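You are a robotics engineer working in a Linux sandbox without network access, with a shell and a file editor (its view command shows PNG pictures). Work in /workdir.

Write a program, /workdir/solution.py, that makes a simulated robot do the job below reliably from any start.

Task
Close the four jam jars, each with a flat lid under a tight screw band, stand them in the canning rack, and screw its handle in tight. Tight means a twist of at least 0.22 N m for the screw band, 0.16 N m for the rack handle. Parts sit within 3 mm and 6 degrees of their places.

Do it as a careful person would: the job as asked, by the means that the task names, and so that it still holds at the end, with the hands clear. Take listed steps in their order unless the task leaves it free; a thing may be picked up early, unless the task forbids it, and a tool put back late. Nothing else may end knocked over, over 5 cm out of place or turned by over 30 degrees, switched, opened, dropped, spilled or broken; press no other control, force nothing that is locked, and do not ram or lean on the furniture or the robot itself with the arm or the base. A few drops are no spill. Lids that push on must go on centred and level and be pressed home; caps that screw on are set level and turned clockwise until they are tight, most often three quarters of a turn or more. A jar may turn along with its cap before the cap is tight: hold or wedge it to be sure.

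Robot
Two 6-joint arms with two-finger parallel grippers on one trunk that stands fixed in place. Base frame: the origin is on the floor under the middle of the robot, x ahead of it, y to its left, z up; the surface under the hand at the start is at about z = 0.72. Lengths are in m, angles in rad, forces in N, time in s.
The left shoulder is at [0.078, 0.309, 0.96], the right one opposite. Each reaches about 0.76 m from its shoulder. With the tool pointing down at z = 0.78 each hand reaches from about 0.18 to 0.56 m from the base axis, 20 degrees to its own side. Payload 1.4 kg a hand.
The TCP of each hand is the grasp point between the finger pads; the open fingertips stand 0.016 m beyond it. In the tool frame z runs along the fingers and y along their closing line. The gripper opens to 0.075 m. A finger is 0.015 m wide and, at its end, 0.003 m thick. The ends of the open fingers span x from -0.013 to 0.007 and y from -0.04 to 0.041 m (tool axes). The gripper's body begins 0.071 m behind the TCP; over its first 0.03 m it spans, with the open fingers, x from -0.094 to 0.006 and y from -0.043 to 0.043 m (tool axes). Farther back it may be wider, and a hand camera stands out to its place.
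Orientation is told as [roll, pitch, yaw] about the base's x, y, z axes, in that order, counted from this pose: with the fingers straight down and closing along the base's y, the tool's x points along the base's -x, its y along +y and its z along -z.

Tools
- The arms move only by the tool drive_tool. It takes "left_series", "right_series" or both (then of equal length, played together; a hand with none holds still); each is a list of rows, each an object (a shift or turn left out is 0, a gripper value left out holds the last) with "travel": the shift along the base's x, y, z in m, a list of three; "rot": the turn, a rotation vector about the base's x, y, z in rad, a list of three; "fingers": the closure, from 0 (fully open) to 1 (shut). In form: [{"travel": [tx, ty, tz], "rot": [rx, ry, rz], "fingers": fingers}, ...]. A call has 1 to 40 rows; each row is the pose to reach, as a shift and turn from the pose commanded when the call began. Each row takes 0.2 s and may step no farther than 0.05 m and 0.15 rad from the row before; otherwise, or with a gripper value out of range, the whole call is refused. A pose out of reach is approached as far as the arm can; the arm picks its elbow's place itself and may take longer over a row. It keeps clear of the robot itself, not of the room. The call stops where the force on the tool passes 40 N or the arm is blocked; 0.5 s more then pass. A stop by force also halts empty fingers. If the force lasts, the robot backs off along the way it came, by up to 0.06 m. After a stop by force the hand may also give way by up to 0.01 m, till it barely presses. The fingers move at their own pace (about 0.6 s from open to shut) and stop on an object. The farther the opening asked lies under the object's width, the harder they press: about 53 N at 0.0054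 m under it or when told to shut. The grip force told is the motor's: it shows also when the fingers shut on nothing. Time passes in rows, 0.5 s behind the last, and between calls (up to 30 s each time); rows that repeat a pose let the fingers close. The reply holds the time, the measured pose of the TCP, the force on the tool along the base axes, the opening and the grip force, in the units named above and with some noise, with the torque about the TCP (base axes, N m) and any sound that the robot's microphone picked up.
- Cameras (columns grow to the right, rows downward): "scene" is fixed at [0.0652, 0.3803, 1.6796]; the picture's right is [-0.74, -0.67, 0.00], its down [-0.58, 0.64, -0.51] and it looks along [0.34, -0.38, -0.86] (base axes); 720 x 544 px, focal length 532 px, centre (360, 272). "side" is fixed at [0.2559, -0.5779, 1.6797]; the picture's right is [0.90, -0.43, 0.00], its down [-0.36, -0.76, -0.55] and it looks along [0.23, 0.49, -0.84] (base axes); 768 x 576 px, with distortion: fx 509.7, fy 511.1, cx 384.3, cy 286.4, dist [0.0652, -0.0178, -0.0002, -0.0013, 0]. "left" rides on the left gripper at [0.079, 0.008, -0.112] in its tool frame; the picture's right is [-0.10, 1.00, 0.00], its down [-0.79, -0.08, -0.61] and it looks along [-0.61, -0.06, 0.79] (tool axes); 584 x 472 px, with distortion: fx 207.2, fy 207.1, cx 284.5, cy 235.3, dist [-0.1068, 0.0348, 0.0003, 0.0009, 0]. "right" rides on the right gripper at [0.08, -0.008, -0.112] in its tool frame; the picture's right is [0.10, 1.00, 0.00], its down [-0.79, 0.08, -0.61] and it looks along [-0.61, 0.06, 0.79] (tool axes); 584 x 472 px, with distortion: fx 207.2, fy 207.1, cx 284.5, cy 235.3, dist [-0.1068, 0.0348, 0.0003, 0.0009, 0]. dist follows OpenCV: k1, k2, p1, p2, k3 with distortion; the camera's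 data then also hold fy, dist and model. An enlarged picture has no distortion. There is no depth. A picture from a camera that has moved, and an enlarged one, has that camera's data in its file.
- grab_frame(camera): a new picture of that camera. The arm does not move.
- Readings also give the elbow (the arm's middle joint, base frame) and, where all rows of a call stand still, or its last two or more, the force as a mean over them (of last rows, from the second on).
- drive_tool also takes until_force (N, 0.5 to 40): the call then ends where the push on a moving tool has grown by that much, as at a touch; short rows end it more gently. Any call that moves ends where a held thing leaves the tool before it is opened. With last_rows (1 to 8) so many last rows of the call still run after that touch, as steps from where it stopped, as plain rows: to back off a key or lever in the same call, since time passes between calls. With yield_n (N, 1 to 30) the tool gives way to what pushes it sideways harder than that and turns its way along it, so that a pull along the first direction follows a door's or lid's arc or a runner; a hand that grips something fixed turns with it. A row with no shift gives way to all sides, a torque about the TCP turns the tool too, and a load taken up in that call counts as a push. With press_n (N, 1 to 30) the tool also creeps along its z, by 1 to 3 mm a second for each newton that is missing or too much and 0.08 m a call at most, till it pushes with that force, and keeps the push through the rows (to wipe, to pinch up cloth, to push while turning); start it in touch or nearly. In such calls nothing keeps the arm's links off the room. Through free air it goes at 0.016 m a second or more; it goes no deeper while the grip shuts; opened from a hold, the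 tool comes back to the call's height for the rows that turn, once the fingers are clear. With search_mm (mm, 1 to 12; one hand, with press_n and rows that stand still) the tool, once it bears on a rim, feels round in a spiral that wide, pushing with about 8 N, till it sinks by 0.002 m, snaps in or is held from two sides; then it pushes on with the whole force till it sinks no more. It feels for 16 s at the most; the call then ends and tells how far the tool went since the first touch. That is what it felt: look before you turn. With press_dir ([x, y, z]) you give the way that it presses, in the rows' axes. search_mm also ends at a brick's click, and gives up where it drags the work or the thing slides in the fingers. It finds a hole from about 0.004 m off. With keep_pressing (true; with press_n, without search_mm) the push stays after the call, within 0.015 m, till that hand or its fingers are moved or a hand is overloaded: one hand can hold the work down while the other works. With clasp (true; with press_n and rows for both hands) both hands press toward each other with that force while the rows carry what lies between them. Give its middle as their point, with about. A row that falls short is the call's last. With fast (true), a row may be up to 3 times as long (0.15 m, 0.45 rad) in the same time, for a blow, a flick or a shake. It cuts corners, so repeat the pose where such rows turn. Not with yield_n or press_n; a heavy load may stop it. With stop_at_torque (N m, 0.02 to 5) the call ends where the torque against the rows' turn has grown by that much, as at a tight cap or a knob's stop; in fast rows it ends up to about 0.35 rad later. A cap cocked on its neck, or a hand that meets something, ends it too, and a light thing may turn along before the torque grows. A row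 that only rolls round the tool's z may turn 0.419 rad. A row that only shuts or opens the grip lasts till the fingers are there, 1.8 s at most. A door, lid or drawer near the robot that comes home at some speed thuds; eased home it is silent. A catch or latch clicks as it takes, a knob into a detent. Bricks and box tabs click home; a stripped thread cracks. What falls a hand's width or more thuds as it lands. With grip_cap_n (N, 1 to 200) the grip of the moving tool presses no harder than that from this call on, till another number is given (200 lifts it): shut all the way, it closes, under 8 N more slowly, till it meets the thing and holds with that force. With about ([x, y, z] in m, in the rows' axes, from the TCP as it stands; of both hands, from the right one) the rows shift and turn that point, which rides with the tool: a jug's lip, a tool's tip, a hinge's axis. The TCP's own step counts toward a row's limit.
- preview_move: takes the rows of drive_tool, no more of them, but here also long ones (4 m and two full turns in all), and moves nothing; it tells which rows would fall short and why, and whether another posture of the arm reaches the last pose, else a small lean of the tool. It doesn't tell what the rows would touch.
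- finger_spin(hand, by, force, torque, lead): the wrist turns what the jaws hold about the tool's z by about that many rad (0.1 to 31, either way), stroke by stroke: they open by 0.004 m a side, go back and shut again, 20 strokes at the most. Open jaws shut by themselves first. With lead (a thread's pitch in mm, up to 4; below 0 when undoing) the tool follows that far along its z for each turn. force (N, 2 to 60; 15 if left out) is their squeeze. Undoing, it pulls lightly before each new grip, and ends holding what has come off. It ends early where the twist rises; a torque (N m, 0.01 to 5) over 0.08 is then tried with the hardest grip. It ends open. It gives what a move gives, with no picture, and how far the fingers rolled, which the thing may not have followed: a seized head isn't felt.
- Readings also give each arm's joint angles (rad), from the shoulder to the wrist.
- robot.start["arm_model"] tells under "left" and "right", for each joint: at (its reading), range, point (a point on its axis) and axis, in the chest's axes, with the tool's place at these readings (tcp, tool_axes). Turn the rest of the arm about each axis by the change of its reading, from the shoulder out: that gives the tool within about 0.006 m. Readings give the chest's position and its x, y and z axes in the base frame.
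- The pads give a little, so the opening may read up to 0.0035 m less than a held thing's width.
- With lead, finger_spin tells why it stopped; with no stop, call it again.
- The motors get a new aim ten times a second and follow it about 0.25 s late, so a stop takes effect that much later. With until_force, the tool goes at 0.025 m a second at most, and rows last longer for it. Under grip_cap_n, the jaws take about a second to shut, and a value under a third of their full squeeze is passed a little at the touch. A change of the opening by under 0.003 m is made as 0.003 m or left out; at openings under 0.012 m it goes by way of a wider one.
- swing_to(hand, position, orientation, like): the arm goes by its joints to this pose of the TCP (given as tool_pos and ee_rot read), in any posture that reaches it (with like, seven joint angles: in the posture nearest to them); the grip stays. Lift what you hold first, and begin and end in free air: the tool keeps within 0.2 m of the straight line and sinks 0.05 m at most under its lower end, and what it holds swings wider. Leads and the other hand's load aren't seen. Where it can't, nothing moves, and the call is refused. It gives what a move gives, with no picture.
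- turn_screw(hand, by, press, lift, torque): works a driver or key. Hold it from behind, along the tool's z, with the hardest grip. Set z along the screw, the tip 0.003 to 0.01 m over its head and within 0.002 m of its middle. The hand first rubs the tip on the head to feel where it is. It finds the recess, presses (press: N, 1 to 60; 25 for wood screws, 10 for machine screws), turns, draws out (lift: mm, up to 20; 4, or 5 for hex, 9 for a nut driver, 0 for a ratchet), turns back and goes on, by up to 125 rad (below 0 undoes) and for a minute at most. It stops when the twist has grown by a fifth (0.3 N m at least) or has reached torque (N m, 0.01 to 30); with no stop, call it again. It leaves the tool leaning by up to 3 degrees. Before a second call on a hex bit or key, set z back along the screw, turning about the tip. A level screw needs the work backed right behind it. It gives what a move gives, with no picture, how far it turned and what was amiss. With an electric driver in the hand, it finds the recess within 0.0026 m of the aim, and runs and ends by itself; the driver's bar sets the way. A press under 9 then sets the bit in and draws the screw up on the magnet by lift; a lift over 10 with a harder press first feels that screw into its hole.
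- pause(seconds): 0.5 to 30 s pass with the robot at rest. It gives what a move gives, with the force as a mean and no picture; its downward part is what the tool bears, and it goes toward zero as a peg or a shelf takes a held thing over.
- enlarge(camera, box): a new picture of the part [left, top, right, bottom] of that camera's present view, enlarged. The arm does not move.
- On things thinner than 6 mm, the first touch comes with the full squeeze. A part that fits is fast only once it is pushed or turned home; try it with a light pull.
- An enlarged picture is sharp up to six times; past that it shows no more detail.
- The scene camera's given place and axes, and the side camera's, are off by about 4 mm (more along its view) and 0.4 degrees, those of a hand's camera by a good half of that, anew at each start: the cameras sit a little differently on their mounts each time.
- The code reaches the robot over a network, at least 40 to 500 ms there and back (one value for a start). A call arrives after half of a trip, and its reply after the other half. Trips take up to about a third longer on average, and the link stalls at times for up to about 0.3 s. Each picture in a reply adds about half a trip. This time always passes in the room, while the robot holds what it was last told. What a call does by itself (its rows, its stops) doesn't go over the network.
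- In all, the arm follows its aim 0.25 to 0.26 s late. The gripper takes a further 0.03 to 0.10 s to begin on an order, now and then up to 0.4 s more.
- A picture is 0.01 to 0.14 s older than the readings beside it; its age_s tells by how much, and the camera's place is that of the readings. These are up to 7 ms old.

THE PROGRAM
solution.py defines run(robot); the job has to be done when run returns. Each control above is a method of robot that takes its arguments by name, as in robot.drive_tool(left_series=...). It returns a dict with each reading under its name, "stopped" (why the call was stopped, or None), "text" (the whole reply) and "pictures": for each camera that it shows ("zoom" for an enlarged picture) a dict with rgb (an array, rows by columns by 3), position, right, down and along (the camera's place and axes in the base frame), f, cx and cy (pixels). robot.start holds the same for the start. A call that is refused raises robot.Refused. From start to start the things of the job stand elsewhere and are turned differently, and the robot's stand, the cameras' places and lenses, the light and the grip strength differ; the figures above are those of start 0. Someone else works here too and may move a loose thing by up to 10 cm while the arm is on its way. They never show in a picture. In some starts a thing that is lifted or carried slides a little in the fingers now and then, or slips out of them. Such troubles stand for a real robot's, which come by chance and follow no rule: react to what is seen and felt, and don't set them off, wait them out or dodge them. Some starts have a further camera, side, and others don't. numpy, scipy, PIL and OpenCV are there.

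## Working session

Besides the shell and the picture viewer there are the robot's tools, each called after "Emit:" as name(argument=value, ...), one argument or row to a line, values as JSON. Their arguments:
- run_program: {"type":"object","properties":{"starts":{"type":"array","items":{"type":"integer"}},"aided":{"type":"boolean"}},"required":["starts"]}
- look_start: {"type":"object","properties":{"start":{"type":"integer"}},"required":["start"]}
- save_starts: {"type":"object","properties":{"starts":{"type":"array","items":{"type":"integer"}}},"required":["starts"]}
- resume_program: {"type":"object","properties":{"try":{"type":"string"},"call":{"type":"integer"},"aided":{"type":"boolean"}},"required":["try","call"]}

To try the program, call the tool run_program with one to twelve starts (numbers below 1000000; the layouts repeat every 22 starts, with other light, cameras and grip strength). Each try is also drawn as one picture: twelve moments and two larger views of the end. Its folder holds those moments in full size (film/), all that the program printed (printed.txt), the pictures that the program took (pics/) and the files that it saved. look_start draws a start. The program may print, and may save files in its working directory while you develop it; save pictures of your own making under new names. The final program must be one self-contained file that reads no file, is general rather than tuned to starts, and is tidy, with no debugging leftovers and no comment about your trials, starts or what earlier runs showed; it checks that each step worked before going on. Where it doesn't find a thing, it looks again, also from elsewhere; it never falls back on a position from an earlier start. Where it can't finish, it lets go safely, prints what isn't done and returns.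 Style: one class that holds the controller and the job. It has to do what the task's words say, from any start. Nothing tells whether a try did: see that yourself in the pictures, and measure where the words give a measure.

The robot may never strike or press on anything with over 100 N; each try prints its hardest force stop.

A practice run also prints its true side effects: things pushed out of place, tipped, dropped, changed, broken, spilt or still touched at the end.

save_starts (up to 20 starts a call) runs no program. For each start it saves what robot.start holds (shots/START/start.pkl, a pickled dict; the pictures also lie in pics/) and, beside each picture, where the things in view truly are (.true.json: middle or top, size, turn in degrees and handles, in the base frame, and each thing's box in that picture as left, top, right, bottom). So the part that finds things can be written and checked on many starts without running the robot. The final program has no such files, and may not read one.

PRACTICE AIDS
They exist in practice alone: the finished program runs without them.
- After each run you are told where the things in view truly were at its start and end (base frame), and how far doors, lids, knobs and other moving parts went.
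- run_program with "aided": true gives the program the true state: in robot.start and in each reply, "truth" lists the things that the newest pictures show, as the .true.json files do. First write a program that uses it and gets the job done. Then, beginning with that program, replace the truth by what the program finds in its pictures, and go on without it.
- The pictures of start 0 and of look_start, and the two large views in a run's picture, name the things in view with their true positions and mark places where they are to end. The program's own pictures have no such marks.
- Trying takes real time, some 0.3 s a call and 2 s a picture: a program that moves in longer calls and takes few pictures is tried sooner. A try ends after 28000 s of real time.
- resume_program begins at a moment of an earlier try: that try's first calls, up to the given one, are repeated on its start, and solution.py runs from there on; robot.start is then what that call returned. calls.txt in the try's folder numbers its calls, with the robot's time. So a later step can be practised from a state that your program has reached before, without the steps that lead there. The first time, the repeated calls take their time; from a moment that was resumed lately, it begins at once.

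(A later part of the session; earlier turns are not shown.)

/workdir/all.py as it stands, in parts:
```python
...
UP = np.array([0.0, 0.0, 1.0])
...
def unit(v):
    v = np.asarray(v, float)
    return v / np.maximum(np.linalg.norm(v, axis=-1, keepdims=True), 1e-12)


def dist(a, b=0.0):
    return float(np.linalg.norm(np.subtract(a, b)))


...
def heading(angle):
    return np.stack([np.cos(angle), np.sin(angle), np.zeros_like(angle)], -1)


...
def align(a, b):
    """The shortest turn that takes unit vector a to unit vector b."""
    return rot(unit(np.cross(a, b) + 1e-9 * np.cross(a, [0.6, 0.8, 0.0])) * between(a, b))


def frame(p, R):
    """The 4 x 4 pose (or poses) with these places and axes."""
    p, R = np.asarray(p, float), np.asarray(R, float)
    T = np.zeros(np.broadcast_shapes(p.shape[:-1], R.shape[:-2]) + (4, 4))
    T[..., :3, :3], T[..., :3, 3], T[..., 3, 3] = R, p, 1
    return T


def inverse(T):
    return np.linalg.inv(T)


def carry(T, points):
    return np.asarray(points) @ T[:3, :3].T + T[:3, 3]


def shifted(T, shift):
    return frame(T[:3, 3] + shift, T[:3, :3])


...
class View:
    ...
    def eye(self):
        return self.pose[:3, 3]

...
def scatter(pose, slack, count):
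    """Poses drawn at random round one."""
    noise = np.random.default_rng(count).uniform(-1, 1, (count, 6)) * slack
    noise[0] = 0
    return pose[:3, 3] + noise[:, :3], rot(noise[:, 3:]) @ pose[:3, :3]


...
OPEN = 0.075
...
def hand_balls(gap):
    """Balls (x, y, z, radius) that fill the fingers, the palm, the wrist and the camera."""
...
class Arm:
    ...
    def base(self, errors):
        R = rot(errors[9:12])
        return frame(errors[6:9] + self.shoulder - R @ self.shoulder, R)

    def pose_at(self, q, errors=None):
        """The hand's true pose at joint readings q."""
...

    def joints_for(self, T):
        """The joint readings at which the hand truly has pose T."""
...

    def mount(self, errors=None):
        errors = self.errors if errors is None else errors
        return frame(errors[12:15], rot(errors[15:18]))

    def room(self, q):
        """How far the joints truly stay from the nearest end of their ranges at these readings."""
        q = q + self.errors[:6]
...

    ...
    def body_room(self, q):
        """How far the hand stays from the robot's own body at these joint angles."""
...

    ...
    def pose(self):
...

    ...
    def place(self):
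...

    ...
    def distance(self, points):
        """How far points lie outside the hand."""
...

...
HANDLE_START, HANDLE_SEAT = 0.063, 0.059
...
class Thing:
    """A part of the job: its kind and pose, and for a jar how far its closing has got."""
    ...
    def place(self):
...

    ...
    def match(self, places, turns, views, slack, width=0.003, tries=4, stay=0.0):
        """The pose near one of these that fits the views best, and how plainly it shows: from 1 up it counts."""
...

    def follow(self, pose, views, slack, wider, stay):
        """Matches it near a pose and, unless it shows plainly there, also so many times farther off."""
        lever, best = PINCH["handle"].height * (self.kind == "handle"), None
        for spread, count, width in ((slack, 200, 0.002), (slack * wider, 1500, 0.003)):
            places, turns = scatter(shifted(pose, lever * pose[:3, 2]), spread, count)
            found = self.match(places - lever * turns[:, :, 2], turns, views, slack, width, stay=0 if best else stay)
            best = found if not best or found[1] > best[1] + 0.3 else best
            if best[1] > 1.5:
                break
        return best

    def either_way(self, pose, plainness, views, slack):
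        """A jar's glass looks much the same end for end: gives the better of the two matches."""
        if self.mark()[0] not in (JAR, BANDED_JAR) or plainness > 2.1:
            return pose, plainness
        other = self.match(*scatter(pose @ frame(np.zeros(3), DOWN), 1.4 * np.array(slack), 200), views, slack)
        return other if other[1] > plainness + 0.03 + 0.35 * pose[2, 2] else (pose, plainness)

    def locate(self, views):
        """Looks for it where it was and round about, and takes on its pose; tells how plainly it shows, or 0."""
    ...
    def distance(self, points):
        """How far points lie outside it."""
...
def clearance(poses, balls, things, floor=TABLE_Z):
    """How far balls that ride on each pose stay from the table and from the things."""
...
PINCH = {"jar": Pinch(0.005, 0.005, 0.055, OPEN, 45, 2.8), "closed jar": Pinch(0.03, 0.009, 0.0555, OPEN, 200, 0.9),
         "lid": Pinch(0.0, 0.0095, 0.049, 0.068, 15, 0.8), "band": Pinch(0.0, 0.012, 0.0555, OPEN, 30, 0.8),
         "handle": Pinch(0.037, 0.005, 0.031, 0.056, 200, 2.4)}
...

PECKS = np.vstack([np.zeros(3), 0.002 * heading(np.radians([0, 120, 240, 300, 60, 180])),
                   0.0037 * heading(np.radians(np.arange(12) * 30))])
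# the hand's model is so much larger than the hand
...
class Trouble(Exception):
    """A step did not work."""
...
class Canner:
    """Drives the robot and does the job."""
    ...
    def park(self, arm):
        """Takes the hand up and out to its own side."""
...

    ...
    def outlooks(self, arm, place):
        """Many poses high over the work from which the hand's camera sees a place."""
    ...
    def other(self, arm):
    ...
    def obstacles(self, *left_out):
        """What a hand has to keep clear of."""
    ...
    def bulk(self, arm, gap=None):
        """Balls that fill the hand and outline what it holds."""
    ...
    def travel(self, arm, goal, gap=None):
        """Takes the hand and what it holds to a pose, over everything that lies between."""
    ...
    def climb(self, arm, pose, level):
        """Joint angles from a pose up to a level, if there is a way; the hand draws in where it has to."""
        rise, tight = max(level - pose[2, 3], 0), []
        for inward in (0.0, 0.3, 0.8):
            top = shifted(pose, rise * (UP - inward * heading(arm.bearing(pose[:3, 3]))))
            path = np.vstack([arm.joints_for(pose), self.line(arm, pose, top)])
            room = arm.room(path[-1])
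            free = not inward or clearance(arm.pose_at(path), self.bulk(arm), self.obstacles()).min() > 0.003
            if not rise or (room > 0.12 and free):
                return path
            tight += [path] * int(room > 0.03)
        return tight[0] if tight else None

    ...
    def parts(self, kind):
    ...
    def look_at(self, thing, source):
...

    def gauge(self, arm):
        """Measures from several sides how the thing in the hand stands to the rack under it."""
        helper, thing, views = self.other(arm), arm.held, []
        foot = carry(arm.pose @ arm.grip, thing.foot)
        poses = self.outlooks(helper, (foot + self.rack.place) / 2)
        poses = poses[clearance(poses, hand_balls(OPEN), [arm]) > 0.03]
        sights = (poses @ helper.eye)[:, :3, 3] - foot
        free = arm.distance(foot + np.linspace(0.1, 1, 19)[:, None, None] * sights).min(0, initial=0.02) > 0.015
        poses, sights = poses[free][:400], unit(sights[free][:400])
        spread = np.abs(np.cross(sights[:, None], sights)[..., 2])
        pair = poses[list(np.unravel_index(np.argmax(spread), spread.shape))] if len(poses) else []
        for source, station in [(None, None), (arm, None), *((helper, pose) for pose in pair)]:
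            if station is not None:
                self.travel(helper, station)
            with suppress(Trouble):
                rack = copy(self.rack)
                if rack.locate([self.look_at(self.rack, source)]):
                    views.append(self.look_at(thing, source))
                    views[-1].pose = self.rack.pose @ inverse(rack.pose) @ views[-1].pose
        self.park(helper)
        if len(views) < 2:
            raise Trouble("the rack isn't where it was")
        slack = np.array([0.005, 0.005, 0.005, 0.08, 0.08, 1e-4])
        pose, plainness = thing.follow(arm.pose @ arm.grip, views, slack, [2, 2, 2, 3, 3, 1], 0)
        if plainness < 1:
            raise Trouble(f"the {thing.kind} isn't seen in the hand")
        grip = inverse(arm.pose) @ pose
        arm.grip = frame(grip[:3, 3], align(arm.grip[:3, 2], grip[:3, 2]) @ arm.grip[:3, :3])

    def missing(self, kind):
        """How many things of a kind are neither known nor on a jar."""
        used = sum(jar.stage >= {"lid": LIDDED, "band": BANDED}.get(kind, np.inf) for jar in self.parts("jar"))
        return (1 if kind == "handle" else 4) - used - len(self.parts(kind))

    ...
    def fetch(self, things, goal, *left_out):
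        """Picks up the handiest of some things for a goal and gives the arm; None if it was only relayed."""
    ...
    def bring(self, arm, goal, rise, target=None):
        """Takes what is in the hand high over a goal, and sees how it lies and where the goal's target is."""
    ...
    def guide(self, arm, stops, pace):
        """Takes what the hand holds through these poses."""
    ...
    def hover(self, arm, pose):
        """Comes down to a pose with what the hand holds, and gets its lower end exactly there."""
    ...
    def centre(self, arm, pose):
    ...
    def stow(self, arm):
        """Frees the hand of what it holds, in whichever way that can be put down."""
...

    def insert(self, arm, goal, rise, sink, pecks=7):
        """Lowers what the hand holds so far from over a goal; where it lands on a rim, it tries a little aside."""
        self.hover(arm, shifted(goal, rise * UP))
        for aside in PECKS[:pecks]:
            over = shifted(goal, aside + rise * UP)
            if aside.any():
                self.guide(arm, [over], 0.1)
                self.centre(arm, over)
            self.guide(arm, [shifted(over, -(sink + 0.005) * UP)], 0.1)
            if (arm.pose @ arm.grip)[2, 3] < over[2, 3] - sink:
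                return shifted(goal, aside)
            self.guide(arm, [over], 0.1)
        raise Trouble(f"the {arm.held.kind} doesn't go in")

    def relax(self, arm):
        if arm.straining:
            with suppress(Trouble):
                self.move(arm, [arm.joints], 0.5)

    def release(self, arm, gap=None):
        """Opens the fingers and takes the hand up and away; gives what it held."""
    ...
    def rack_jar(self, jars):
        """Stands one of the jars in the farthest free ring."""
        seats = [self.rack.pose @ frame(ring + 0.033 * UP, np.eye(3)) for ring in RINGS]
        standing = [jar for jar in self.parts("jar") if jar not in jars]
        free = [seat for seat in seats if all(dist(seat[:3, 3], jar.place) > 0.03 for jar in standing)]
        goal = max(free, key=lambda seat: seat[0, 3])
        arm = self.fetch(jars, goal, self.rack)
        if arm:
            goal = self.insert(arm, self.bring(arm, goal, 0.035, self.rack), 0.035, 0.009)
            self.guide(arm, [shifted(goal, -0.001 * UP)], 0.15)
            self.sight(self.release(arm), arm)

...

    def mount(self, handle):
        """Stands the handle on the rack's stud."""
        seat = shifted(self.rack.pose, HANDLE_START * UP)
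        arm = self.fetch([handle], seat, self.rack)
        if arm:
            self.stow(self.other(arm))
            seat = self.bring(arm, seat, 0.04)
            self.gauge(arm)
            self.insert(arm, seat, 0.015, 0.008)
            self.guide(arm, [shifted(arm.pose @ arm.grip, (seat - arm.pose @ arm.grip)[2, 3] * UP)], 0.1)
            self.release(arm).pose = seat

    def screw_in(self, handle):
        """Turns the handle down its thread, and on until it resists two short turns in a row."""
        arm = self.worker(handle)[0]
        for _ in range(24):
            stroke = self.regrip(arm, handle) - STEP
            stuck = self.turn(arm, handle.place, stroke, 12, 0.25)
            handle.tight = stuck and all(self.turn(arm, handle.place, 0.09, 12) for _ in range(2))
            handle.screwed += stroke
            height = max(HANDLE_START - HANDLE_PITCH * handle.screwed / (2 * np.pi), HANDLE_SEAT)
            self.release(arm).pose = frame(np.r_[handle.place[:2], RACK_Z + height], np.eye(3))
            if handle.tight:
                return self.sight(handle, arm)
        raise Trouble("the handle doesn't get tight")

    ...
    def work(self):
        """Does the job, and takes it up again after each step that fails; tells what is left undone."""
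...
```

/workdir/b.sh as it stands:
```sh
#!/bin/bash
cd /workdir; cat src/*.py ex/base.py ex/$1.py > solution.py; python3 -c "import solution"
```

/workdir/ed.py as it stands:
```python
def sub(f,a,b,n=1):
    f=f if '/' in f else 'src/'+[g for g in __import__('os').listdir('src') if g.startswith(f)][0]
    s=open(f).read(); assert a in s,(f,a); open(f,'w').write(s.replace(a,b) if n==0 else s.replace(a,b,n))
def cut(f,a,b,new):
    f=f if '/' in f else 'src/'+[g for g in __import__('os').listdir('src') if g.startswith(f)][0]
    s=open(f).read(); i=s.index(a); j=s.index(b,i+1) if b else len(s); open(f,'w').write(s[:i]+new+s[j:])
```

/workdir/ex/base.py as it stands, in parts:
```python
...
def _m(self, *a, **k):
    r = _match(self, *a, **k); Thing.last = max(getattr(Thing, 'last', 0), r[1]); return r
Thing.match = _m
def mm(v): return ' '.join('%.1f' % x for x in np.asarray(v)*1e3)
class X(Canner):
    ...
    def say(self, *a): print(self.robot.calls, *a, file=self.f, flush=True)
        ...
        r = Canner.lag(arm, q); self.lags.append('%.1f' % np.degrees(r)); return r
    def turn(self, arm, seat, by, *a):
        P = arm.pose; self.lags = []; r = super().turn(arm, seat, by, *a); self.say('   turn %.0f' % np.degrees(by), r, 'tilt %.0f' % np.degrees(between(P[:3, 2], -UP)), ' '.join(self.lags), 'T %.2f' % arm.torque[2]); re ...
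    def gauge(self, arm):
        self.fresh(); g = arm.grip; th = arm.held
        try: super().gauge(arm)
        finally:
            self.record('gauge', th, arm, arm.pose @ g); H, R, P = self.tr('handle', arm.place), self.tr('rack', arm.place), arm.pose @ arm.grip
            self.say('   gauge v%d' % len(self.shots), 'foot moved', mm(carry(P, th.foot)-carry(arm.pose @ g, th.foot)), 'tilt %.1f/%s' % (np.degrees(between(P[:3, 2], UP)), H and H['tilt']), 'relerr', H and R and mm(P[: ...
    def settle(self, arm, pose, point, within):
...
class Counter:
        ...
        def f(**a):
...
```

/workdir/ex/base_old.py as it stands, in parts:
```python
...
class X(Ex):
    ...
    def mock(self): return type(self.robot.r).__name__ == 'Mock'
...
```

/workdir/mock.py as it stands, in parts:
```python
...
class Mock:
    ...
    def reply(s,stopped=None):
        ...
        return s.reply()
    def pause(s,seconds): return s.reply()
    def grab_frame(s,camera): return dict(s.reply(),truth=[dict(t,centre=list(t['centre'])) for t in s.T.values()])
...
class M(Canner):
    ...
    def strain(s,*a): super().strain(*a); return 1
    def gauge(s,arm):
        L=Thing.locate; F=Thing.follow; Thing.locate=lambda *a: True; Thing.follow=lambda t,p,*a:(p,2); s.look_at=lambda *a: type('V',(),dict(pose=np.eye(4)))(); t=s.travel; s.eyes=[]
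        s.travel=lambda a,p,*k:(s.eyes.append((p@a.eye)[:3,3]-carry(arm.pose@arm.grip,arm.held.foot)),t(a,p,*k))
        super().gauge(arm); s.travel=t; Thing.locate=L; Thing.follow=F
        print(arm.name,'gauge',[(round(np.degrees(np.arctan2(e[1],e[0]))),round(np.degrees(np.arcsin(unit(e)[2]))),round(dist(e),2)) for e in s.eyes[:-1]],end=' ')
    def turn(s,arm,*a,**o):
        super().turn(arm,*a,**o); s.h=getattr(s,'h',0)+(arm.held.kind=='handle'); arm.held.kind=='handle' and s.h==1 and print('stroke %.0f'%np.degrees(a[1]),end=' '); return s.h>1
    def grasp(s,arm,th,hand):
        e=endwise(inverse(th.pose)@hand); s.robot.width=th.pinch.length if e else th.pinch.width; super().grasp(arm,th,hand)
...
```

```bash
cd /workdir && cat > p3.py <<'EOF'
from ed import *
cut('e_world','    def follow(self','    def either_way','''    def around(self, pose, views, slack, wider=1, stay=0.0):
        """Matches it within so many times the slack of a pose; the handle swings about its knob."""
        lever = PINCH["handle"].height * (self.kind == "handle")
        count, width = (1500, 0.003) if np.max(wider) > 1 else (200, 0.002)
        places, turns = scatter(shifted(pose, lever * pose[:3, 2]), slack * wider, count)
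        return self.match(places - lever * turns[:, :, 2], turns, views, slack, width, stay=stay)

    def follow(self, pose, views, slack, wider, stay):
        """Matches it near a pose and, unless it shows plainly there, also so many times farther off."""
        near = self.around(pose, views, slack, stay=stay)
        far = near if near[1] > 1.5 else self.around(pose, views, slack, wider)
        return far if far[1] > near[1] + 0.3 else near

''')
cut('h_see','    def gauge(self','    def missing(','''    def vantages(self, arm, foot):
        """Two poses, far apart, from which the other hand's camera sees past this hand and the jars to a point."""
        helper = self.other(arm)
        poses = self.outlooks(helper, (foot + self.rack.place) / 2)
        poses = poses[clearance(poses, hand_balls(OPEN), [arm]) > 0.035]
        sights = (poses @ helper.eye)[:, :3, 3] - foot
        rays = foot + np.linspace(0.1, 1, 19)[:, None, None] * sights
        gaps = [arm.distance(rays) - 0.013, *(jar.distance(rays + 0.015 * UP) for jar in self.parts("jar"))]
        free = np.argsort(-np.min(gaps, (0, 1), initial=0.002), kind="stable")[:min(300, (len(poses) + 3) // 4)]
        spread = np.abs(np.cross(unit(sights[free, None]), unit(sights[free]))[..., 2])
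        return poses[free[list(np.unravel_index(np.argmax(spread), spread.shape))]] if len(free) else []

    def gauge(self, arm):
        """Measures from several sides how the thing in the hand stands to the rack; gives where its foot is."""
        helper, thing, views = self.other(arm), arm.held, []
        stations = self.vantages(arm, carry(arm.pose @ arm.grip, thing.foot))
        for source, station in [(None, None), (arm, None), *((helper, pose) for pose in stations)]:
            with suppress(Trouble):
                if station is not None:
                    self.travel(helper, station)
                rack = copy(self.rack)
                if rack.locate([self.look_at(self.rack, source)]):
                    views.append(self.look_at(thing, source))
                    views[-1].pose = inverse(arm.pose) @ self.rack.pose @ inverse(rack.pose) @ views[-1].pose
        self.park(helper)
        if len(views) < 2:
            raise Trouble("the rack isn't where it was")
        slack = np.array([0.005, 0.004, 0.005, 0.04, 0.08, 0.04])
        grip, plainness = thing.around(arm.grip, views, slack, [1.5, 1, 1.5, 1.5, 6.5, 1.5])
        if plainness < 1.2:
            raise Trouble(f"the {thing.kind} isn't seen in the hand")
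        arm.grip = frame(grip[:3, 3], align(arm.grip[:3, 2], grip[:3, 2]) @ arm.grip[:3, :3])
        return carry(arm.pose @ arm.grip, thing.foot)

''')
cut('i_pick','    def insert(self','    def relax(','''    def insert(self, arm, goal, rise, sink, pecks):
        """Lowers what the hand holds from over a goal into it, trying a little aside where it lands on a rim.

        Tells whether it went in, which is when it sank by so much.
        """
        self.hover(arm, shifted(goal, rise * UP))
        for aside in PECKS[:pecks]:
            over = shifted(goal, aside + rise * UP)
            if aside.any():
                self.guide(arm, [over], 0.1)
                self.centre(arm, over)
            self.guide(arm, [shifted(over, -(sink + 0.005) * UP)], 0.1)
            if (arm.pose @ arm.grip)[2, 3] < over[2, 3] - sink:
                self.guide(arm, [shifted(goal, aside - 0.001 * UP)], 0.15)
                return True
            self.guide(arm, [over], 0.1)
        return False

''')
sub('j_job','''            goal = self.insert(arm, self.bring(arm, goal, 0.035, self.rack), 0.035, 0.009)
            self.guide(arm, [shifted(goal, -0.001 * UP)], 0.15)
''','''            if not self.insert(arm, self.bring(arm, goal, 0.035, self.rack), 0.035, 0.009, 7):
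                raise Trouble("the jar doesn't go into its ring")
''')
cut('j_job','    def mount(self','    def screw_in','''    def mount(self, handle):
        """Stands the handle on the rack's stud; the fingers open only once its foot is seen to be there."""
        seat = shifted(self.rack.pose, HANDLE_START * UP)
        arm = self.fetch([handle], seat, self.rack)
        if not arm:
            return
        self.stow(self.other(arm))
        for _ in range(4):
            goal = self.bring(arm, seat, 0.04)
            self.gauge(arm)
            if self.insert(arm, goal, 0.017, 0.0115, 4) and dist(self.gauge(arm)[:2], seat[:2, 3]) < 0.0055:
                self.release(arm).pose = seat
                return
        raise Trouble("the handle doesn't go onto its stud")

''')
sub('e_world','''PECKS = np.vstack([np.zeros(3), 0.002 * heading(np.radians([0, 120, 240, 300, 60, 180])),
                   0.0037 * heading(np.radians(np.arange(12) * 30))])''','''PECKS = np.vstack([np.zeros(3), 0.002 * heading(np.radians([0, 120, 240, 300, 60, 180]))])''')
EOF
python3 p3.py; python3 lint.py; grep -n "PECKS" src/*.py
```

```text
once: []
2007 lines
src/e_world.py:231:PECKS = np.vstack([np.zeros(3), 0.002 * heading(np.radians([0, 120, 240, 300, 60, 180]))])
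src/i_pick.py:185:        for aside in PECKS[:pecks]:
```

```bash
cd /workdir && cat > p4.py <<'EOF'
from ed import *
sub('./mock.py','    def pause(s,seconds)','''    def swing_to(s,hand,position,orientation,like):
        s.cmd=getattr(s,'cmd',{}); C=S.frame(position,S.Rotation.from_euler('xyz',orientation).as_matrix()@S.DOWN); assert S.dist(C[:3,3],s.P[hand][:3,3])<.03; s.cmd[hand]=C; return s.reply()
    def pause(s,seconds)''')
cut('./mock.py','    def gauge(s,arm):','    def turn(','''    def gauge(s,arm):
        L=Thing.locate; F=Thing.around; Thing.locate=lambda *a: True; Thing.around=lambda t,p,*a:(p,2); s.look_at=lambda *a: type('V',(),dict(pose=np.eye(4)))(); t=s.travel; s.eyes=[]
        foot=carry(arm.pose@arm.grip,arm.held.foot)
        s.travel=lambda a,p,*k:(s.eyes.append((p@a.eye)[:3,3]-foot),t(a,p,*k))
        r=super().gauge(arm); s.travel=t; Thing.locate=L; Thing.around=F
        def gaps(e): R=foot+np.linspace(.1,1,19)[:,None]*e; return '%.0f/%.0f'%(1e3*arm.distance(R).min(),1e3*min(j.distance(R+.015*UP).min() for j in s.parts('jar')))
        print(arm.name[0],[(round(np.degrees(np.arctan2(e[1],e[0]))),round(np.degrees(np.arcsin(unit(e)[2]))),gaps(e)) for e in s.eyes[:-1]],end=' '); return r
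''')
sub('ex/base.py','''        try: super().gauge(arm)
''','''        try: return super().gauge(arm)
''')
sub('ex/base.py',"self.say('   gauge v%d' % len(self.shots), 'foot moved',","self.say('   gauge v%d' % len(self.shots), '%.1f' % getattr(Thing, 'latest', 0), 'foot', mm(carry(P, th.foot)-self.rack.place), 'moved',")
sub('ex/base.py',"Thing.last = max(getattr(Thing, 'last', 0), r[1]); return r","Thing.last = max(getattr(Thing, 'last', 0), r[1]); Thing.latest = r[1]; return r")
EOF
python3 p4.py; ./b.sh go; export OMP_NUM_THREADS=1; (python3 mock.py 0 1 2 3 4 5 6 7 8 9 10 > o0.txt 2>&1 & python3 mock.py 11 12 13 14 15 16 17 18 19 20 21 > o1.txt 2>&1; wait); cat o0.txt o1.txt | cut -c1-250
```

```text
r [(167, 32, '59/43'), (90, 34, '56/46')] r [(100, 37, '53/10'), (167, 43, '47/5')] stroke 180 == mock 0 [] calls 449 clock 1251 cpu 9
r [(84, 33, '41/44'), (135, 34, '6/43')] r [(100, 38, '8/12'), (132, 42, '5/-6')] stroke 180 == mock 1 [] calls 428 clock 1177 cpu 7
r [(101, 34, '63/44'), (176, 38, '50/46')] r [(94, 39, '58/11'), (179, 51, '35/10')] stroke 172 == mock 2 [] calls 451 clock 1254 cpu 9
r [(88, 32, '62/40'), (173, 33, '59/41')] r [(85, 38, '57/4'), (158, 38, '52/15')] stroke 180 == mock 3 [] calls 430 clock 1191 cpu 7
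l [(-144, 33, '56/44'), (-70, 32, '63/41')] l [(-69, 48, '47/4'), (-145, 36, '53/8')] stroke 180 == mock 4 [] calls 467 clock 1305 cpu 13
r [(-178, 36, '46/46'), (106, 35, '56/43')] r [(99, 50, '39/5'), (164, 36, '56/13')] stroke 97 == mock 5 [] calls 438 clock 1238 cpu 9
r [(143, 34, '35/43'), (80, 32, '59/44')] r [(69, 44, '45/3'), (109, 42, '31/3')] stroke 180 == mock 6 [] calls 442 clock 1232 cpu 6
r [(88, 32, '61/42'), (158, 35, '55/41')] r [(103, 37, '54/5'), (-178, 52, '27/4')] stroke 180 == mock 7 [] calls 442 clock 1214 cpu 6
r [(84, 41, '43/49'), (107, 35, '17/44')] r [(-157, 58, '17/6'), (107, 37, '15/-4')] stroke 180 == mock 8 [] calls 434 clock 1198 cpu 7
r [(93, 32, '59/42'), (166, 33, '55/44')] r [(158, 38, '49/7'), (75, 36, '59/13')] stroke 180 == mock 9 [] calls 431 clock 1179 cpu 6
r [(76, 32, '65/40'), (155, 37, '52/41')] r [(157, 52, '35/3'), (79, 46, '51/4')] stroke 180 == mock 10 [] calls 436 clock 1211 cpu 6
r [(88, 34, '36/46'), (135, 38, '3/45')] r [(86, 42, '25/13'), (122, 42, '5/-5')] stroke 165 == mock 11 [] calls 443 clock 1225 cpu 8
r [(130, 40, '17/44'), (142, 32, '19/41')] r [(101, 44, '23/-2'), (141, 38, '8/-0')] stroke 105 == mock 12 [] calls 444 clock 1263 cpu 10
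Trying again: there is no free way
Trying again: there is no free way
Trying again: there is no free way
Trying again: there is no free way
Trying again: there is no free way
Trying again: there is no free way
r [(72, 41, '44/49'), (106, 34, '13/43')] r [(70, 39, '46/9'), (106, 39, '10/-1')] stroke 180 == mock 13 [] calls 522 clock 1480 cpu 12
r [(146, 34, '30/41'), (78, 31, '57/43')] r [(142, 52, '17/2'), (78, 40, '49/9')] stroke 180 == mock 14 [] calls 460 clock 1296 cpu 10
r [(110, 32, '9/42'), (144, 39, '3/46')] r [(-166, 47, '24/8'), (111, 37, '8/0')] stroke 112 == mock 15 [] calls 428 clock 1195 cpu 7
r [(176, 32, '57/44'), (102, 33, '64/44')] r [(167, 41, '48/5'), (92, 42, '56/15')] stroke 120 == mock 16 [] calls 450 clock 1248 cpu 9
r [(171, 32, '58/41'), (103, 40, '47/47')] r [(161, 57, '17/5'), (98, 44, '43/4')] stroke 105 == mock 17 [] calls 451 clock 1275 cpu 11
r [(82, 36, '57/45'), (137, 33, '29/41')] r [(90, 37, '50/12'), (129, 44, '17/0')] stroke 180 == mock 18 [] calls 442 clock 1224 cpu 6
r [(106, 34, '56/44'), (167, 33, '60/43')] r [(176, 37, '53/13'), (100, 38, '53/8')] stroke 135 == mock 19 [] calls 422 clock 1149 cpu 6
r [(138, 32, '35/43'), (83, 35, '57/43')] r [(74, 53, '35/3'), (125, 39, '16/3')] stroke 180 == mock 20 [] calls 440 clock 1213 cpu 7
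r [(76, 35, '60/42'), (154, 31, '59/40')] r [(159, 47, '41/3'), (87, 40, '58/11')] stroke 180 == mock 21 [] calls 449 clock 1246 cpu 8
```

```bash
cd /workdir && cat > p5.py <<'EOF'
from ed import *
cut('h_see','        free = np.argsort(-np.min(gaps','    def gauge(','''        gaps = np.min(gaps, (0, 1), initial=0.002)
        free = np.argsort(-gaps, kind="stable")[:300]
        sights, gaps = unit(sights[free]), gaps[free]
        merit = np.abs(np.cross(sights[:, None], sights)[..., 2]) + 60 * (gaps[:, None] + gaps)
        return poses[free[list(np.unravel_index(np.argmax(merit), merit.shape))]] if len(free) else []

''')
EOF
python3 p5.py; ./b.sh go; cat > t83.py <<'EOF'
from mock import *
import traceback
T=Canner.travel
def tr(s,arm,goal,gap=None):
    try: T(s,arm,goal,gap)
    except Trouble:
        print([f.name for f in traceback.extract_stack()[2:]],arm.name,arm.held and arm.held.kind,'from',arm.place.round(3),arm.joints.round(2),arm.room(arm.joints).round(3),'to',goal[:3,3].round(3),arm.joints_for(goal).round(2),arm.room(arm.joints_for(goal)).round(3))
        for level in np.arange(min(arm.place[2],goal[2,3]),1.05,.024): print('%.3f'%level,[None if p is None else arm.room(p[-1]).round(2) for p in (s.climb(arm,P,level) for P in (arm.pose,goal))],end='; ')
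        raise SystemExit
Canner.travel=tr
M(Mock(13)).work()
EOF
python3 t83.py
```

```text
['next_step', 'bench', 'put', 'bring', 'tr'] left jar from [0.636 0.044 0.75 ] [ 0.33  1.26  0.93  0.31  1.   -1.01] 0.447 to [0.289 0.077 0.79 ] [ 1.13  1.02  1.48  1.24  2.11 -0.67] 0.271
0.750 [np.float64(0.45), np.float64(0.27)]; 0.774 [np.float64(0.45), np.float64(0.27)]; 0.798 [np.float64(0.43), np.float64(0.27)]; 0.822 [np.float64(0.4), np.float64(0.23)]; 0.846 [np.float64(0.35), np.float64(0.17)]; 0.870 [np.float64(0.28), np.float64(0.16)]; 0.894 [np.float64(0.19), np.float64(0.18)]; 0.918 [np.float64(0.66), np.float64(0.12)]; 0.942 [np.float64(0.64), np.float64(0.05)]; 0.966 [np.float64(0.61), None]; 0.990 [np.float64(0.56), None]; 1.014 [np.float64(0.5), None]; 1.038 [np.float64(0.42), None]; 
```

```bash
cd /workdir && cat > t83.py <<'EOF'
from mock import *
import traceback
T=Canner.travel
def tr(s,arm,goal,gap=None):
    try: T(s,arm,goal,gap)
    except Trouble:
        start, balls, things = arm.pose, s.bulk(arm, gap), [*s.obstacles(), s.other(arm)]
        for detour in (0,.06,.12):
          for level in np.arange(.81,.96,.024):
            up, down = (s.climb(arm, pose, level) for pose in (start, goal))
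            if up is None or down is None: break
            halfway = arm.joints_for(shifted(arm.pose_at((up[-1] + down[-1]) / 2), [detour, 0, 0]))
            across = np.vstack([np.linspace(up[-1], halfway, 25), np.linspace(halfway, down[-1], 25)])
            print(detour,'%.3f clear %.3f body %.3f room %.2f'%(level,clearance(arm.pose_at(across), balls, things).min(),arm.body_room(across).min(),arm.room(halfway)),arm.pose_at(down[-1])[:3,3].round(3))
        raise SystemExit
Canner.travel=tr
M(Mock(13)).work()
EOF
python3 t83.py
```

```text
0 0.810 clear -0.029 body 0.013 room 0.67 [0.289 0.077 0.81 ]
0 0.834 clear -0.016 body 0.015 room 0.61 [0.289 0.077 0.834]
0 0.858 clear -0.013 body 0.016 room 0.54 [0.289 0.077 0.858]
0 0.882 clear 0.009 body -0.003 room 0.49 [0.269 0.096 0.882]
0 0.906 clear 0.038 body -0.040 room 0.45 [0.222 0.142 0.906]
0 0.930 clear 0.073 body -0.053 room 0.51 [0.209 0.155 0.93 ]
0.06 0.810 clear -0.029 body 0.013 room 0.17 [0.289 0.077 0.81 ]
0.06 0.834 clear -0.016 body 0.015 room 0.12 [0.289 0.077 0.834]
0.06 0.858 clear -0.007 body 0.016 room 0.03 [0.289 0.077 0.858]
0.06 0.882 clear 0.011 body -0.003 room 0.13 [0.269 0.096 0.882]
0.06 0.906 clear 0.037 body -0.040 room 0.25 [0.222 0.142 0.906]
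0.06 0.930 clear 0.093 body -0.053 room 0.38 [0.209 0.155 0.93 ]
0.12 0.810 clear -0.031 body 0.013 room -0.24 [0.289 0.077 0.81 ]
0.12 0.834 clear -0.013 body 0.015 room -0.24 [0.289 0.077 0.834]
0.12 0.858 clear -0.000 body 0.016 room -0.24 [0.289 0.077 0.858]
0.12 0.882 clear 0.015 body -0.003 room -0.24 [0.269 0.096 0.882]
0.12 0.906 clear 0.036 body -0.040 room -0.24 [0.222 0.142 0.906]
0.12 0.930 clear 0.083 body -0.053 room 0.16 [0.209 0.155 0.93 ]
```

```bash
cd /workdir && cat > p6.py <<'EOF'
from ed import *
sub('h_plan','''            free = not inward or clearance(arm.pose_at(path), self.bulk(arm), self.obstacles()).min() > 0.003
''','''            free = not inward or np.min([clearance(arm.pose_at(path), self.bulk(arm), self.obstacles()),
                                         arm.body_room(path)]) > 0.003
''')
EOF
python3 p6.py; ./b.sh go; export OMP_NUM_THREADS=1; (python3 mock.py 0 1 2 3 4 5 6 7 8 9 10 > o0.txt 2>&1 & python3 mock.py 11 12 13 14 15 16 17 18 19 20 21 > o1.txt 2>&1; wait); cat o0.txt o1.txt | cut -c1-250 | sed 's/clock.*//' | grep -v "mock [0234579] \|mock 10\|mock 1[679]"
```

```text
r [(84, 35, '41/45'), (99, 33, '15/44')] r [(101, 44, '9/11'), (132, 42, '5/-6')] stroke 180 == mock 1 [] calls 428 
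r [(80, 32, '59/44'), (146, 32, '28/42')] r [(69, 44, '45/3'), (109, 42, '31/3')] stroke 180 == mock 6 [] calls 442 
r [(84, 41, '43/49'), (107, 35, '17/44')] r [(-157, 58, '17/6'), (91, 38, '41/2')] stroke 180 == mock 8 [] calls 434 
r [(99, 38, '15/46'), (88, 34, '36/46')] r [(99, 38, '16/8'), (80, 52, '22/11')] stroke 165 == mock 11 [] calls 443 
r [(142, 32, '19/41'), (116, 34, '29/42')] r [(136, 43, '16/0'), (101, 44, '23/-2')] stroke 105 == mock 12 [] calls 444 
r [(105, 33, '17/43'), (78, 36, '49/46')] r [(74, 37, '49/12'), (102, 41, '18/2')] stroke 180 == mock 13 [] calls 435 
r [(146, 34, '30/41'), (69, 33, '55/43')] r [(142, 52, '17/2'), (78, 40, '49/9')] stroke 180 == mock 14 [] calls 460 
r [(110, 32, '9/42'), (144, 39, '4/46')] r [(-166, 47, '24/8'), (95, 44, '22/13')] stroke 112 == mock 15 [] calls 427 
r [(82, 36, '57/45'), (137, 33, '29/41')] r [(90, 37, '50/12'), (129, 44, '17/0')] stroke 180 == mock 18 [] calls 442 
r [(83, 35, '57/43'), (147, 33, '16/42')] r [(74, 53, '35/3'), (126, 39, '16/2')] stroke 180 == mock 20 [] calls 440 
r [(76, 35, '60/42'), (154, 31, '59/40')] r [(94, 37, '62/15'), (170, 47, '40/8')] stroke 180 == mock 21 [] calls 448 
```

```bash
cd /workdir && python3 - <<'EOF'
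from ed import *
sub('h_see','arm.distance(rays) - 0.013','arm.distance(rays) - 0.008')
sub('h_see','+ 60 * (gaps','+ 40 * (gaps')
EOF
./b.sh go; export OMP_NUM_THREADS=1; python3 mock.py 1 11 15 12 | cut -c1-200; python3 lint.py
```

```text
r [(84, 33, '41/44'), (135, 34, '6/43')] r [(101, 44, '9/11'), (132, 42, '5/-6')] stroke 180 == mock 1 [] calls 428 clock 1178 cpu 6
r [(88, 34, '36/46'), (135, 38, '3/45')] r [(80, 52, '22/11'), (105, 41, '9/5')] stroke 165 == mock 11 [] calls 443 clock 1226 cpu 7
r [(110, 32, '9/42'), (144, 39, '4/46')] r [(108, 41, '11/3'), (-166, 47, '24/8')] stroke 112 == mock 15 [] calls 427 clock 1191 cpu 7
r [(142, 32, '19/41'), (116, 34, '29/42')] r [(141, 38, '8/-0'), (101, 44, '23/-2')] stroke 105 == mock 12 [] calls 444 clock 1263 cpu 9
once: []
2010 lines
```

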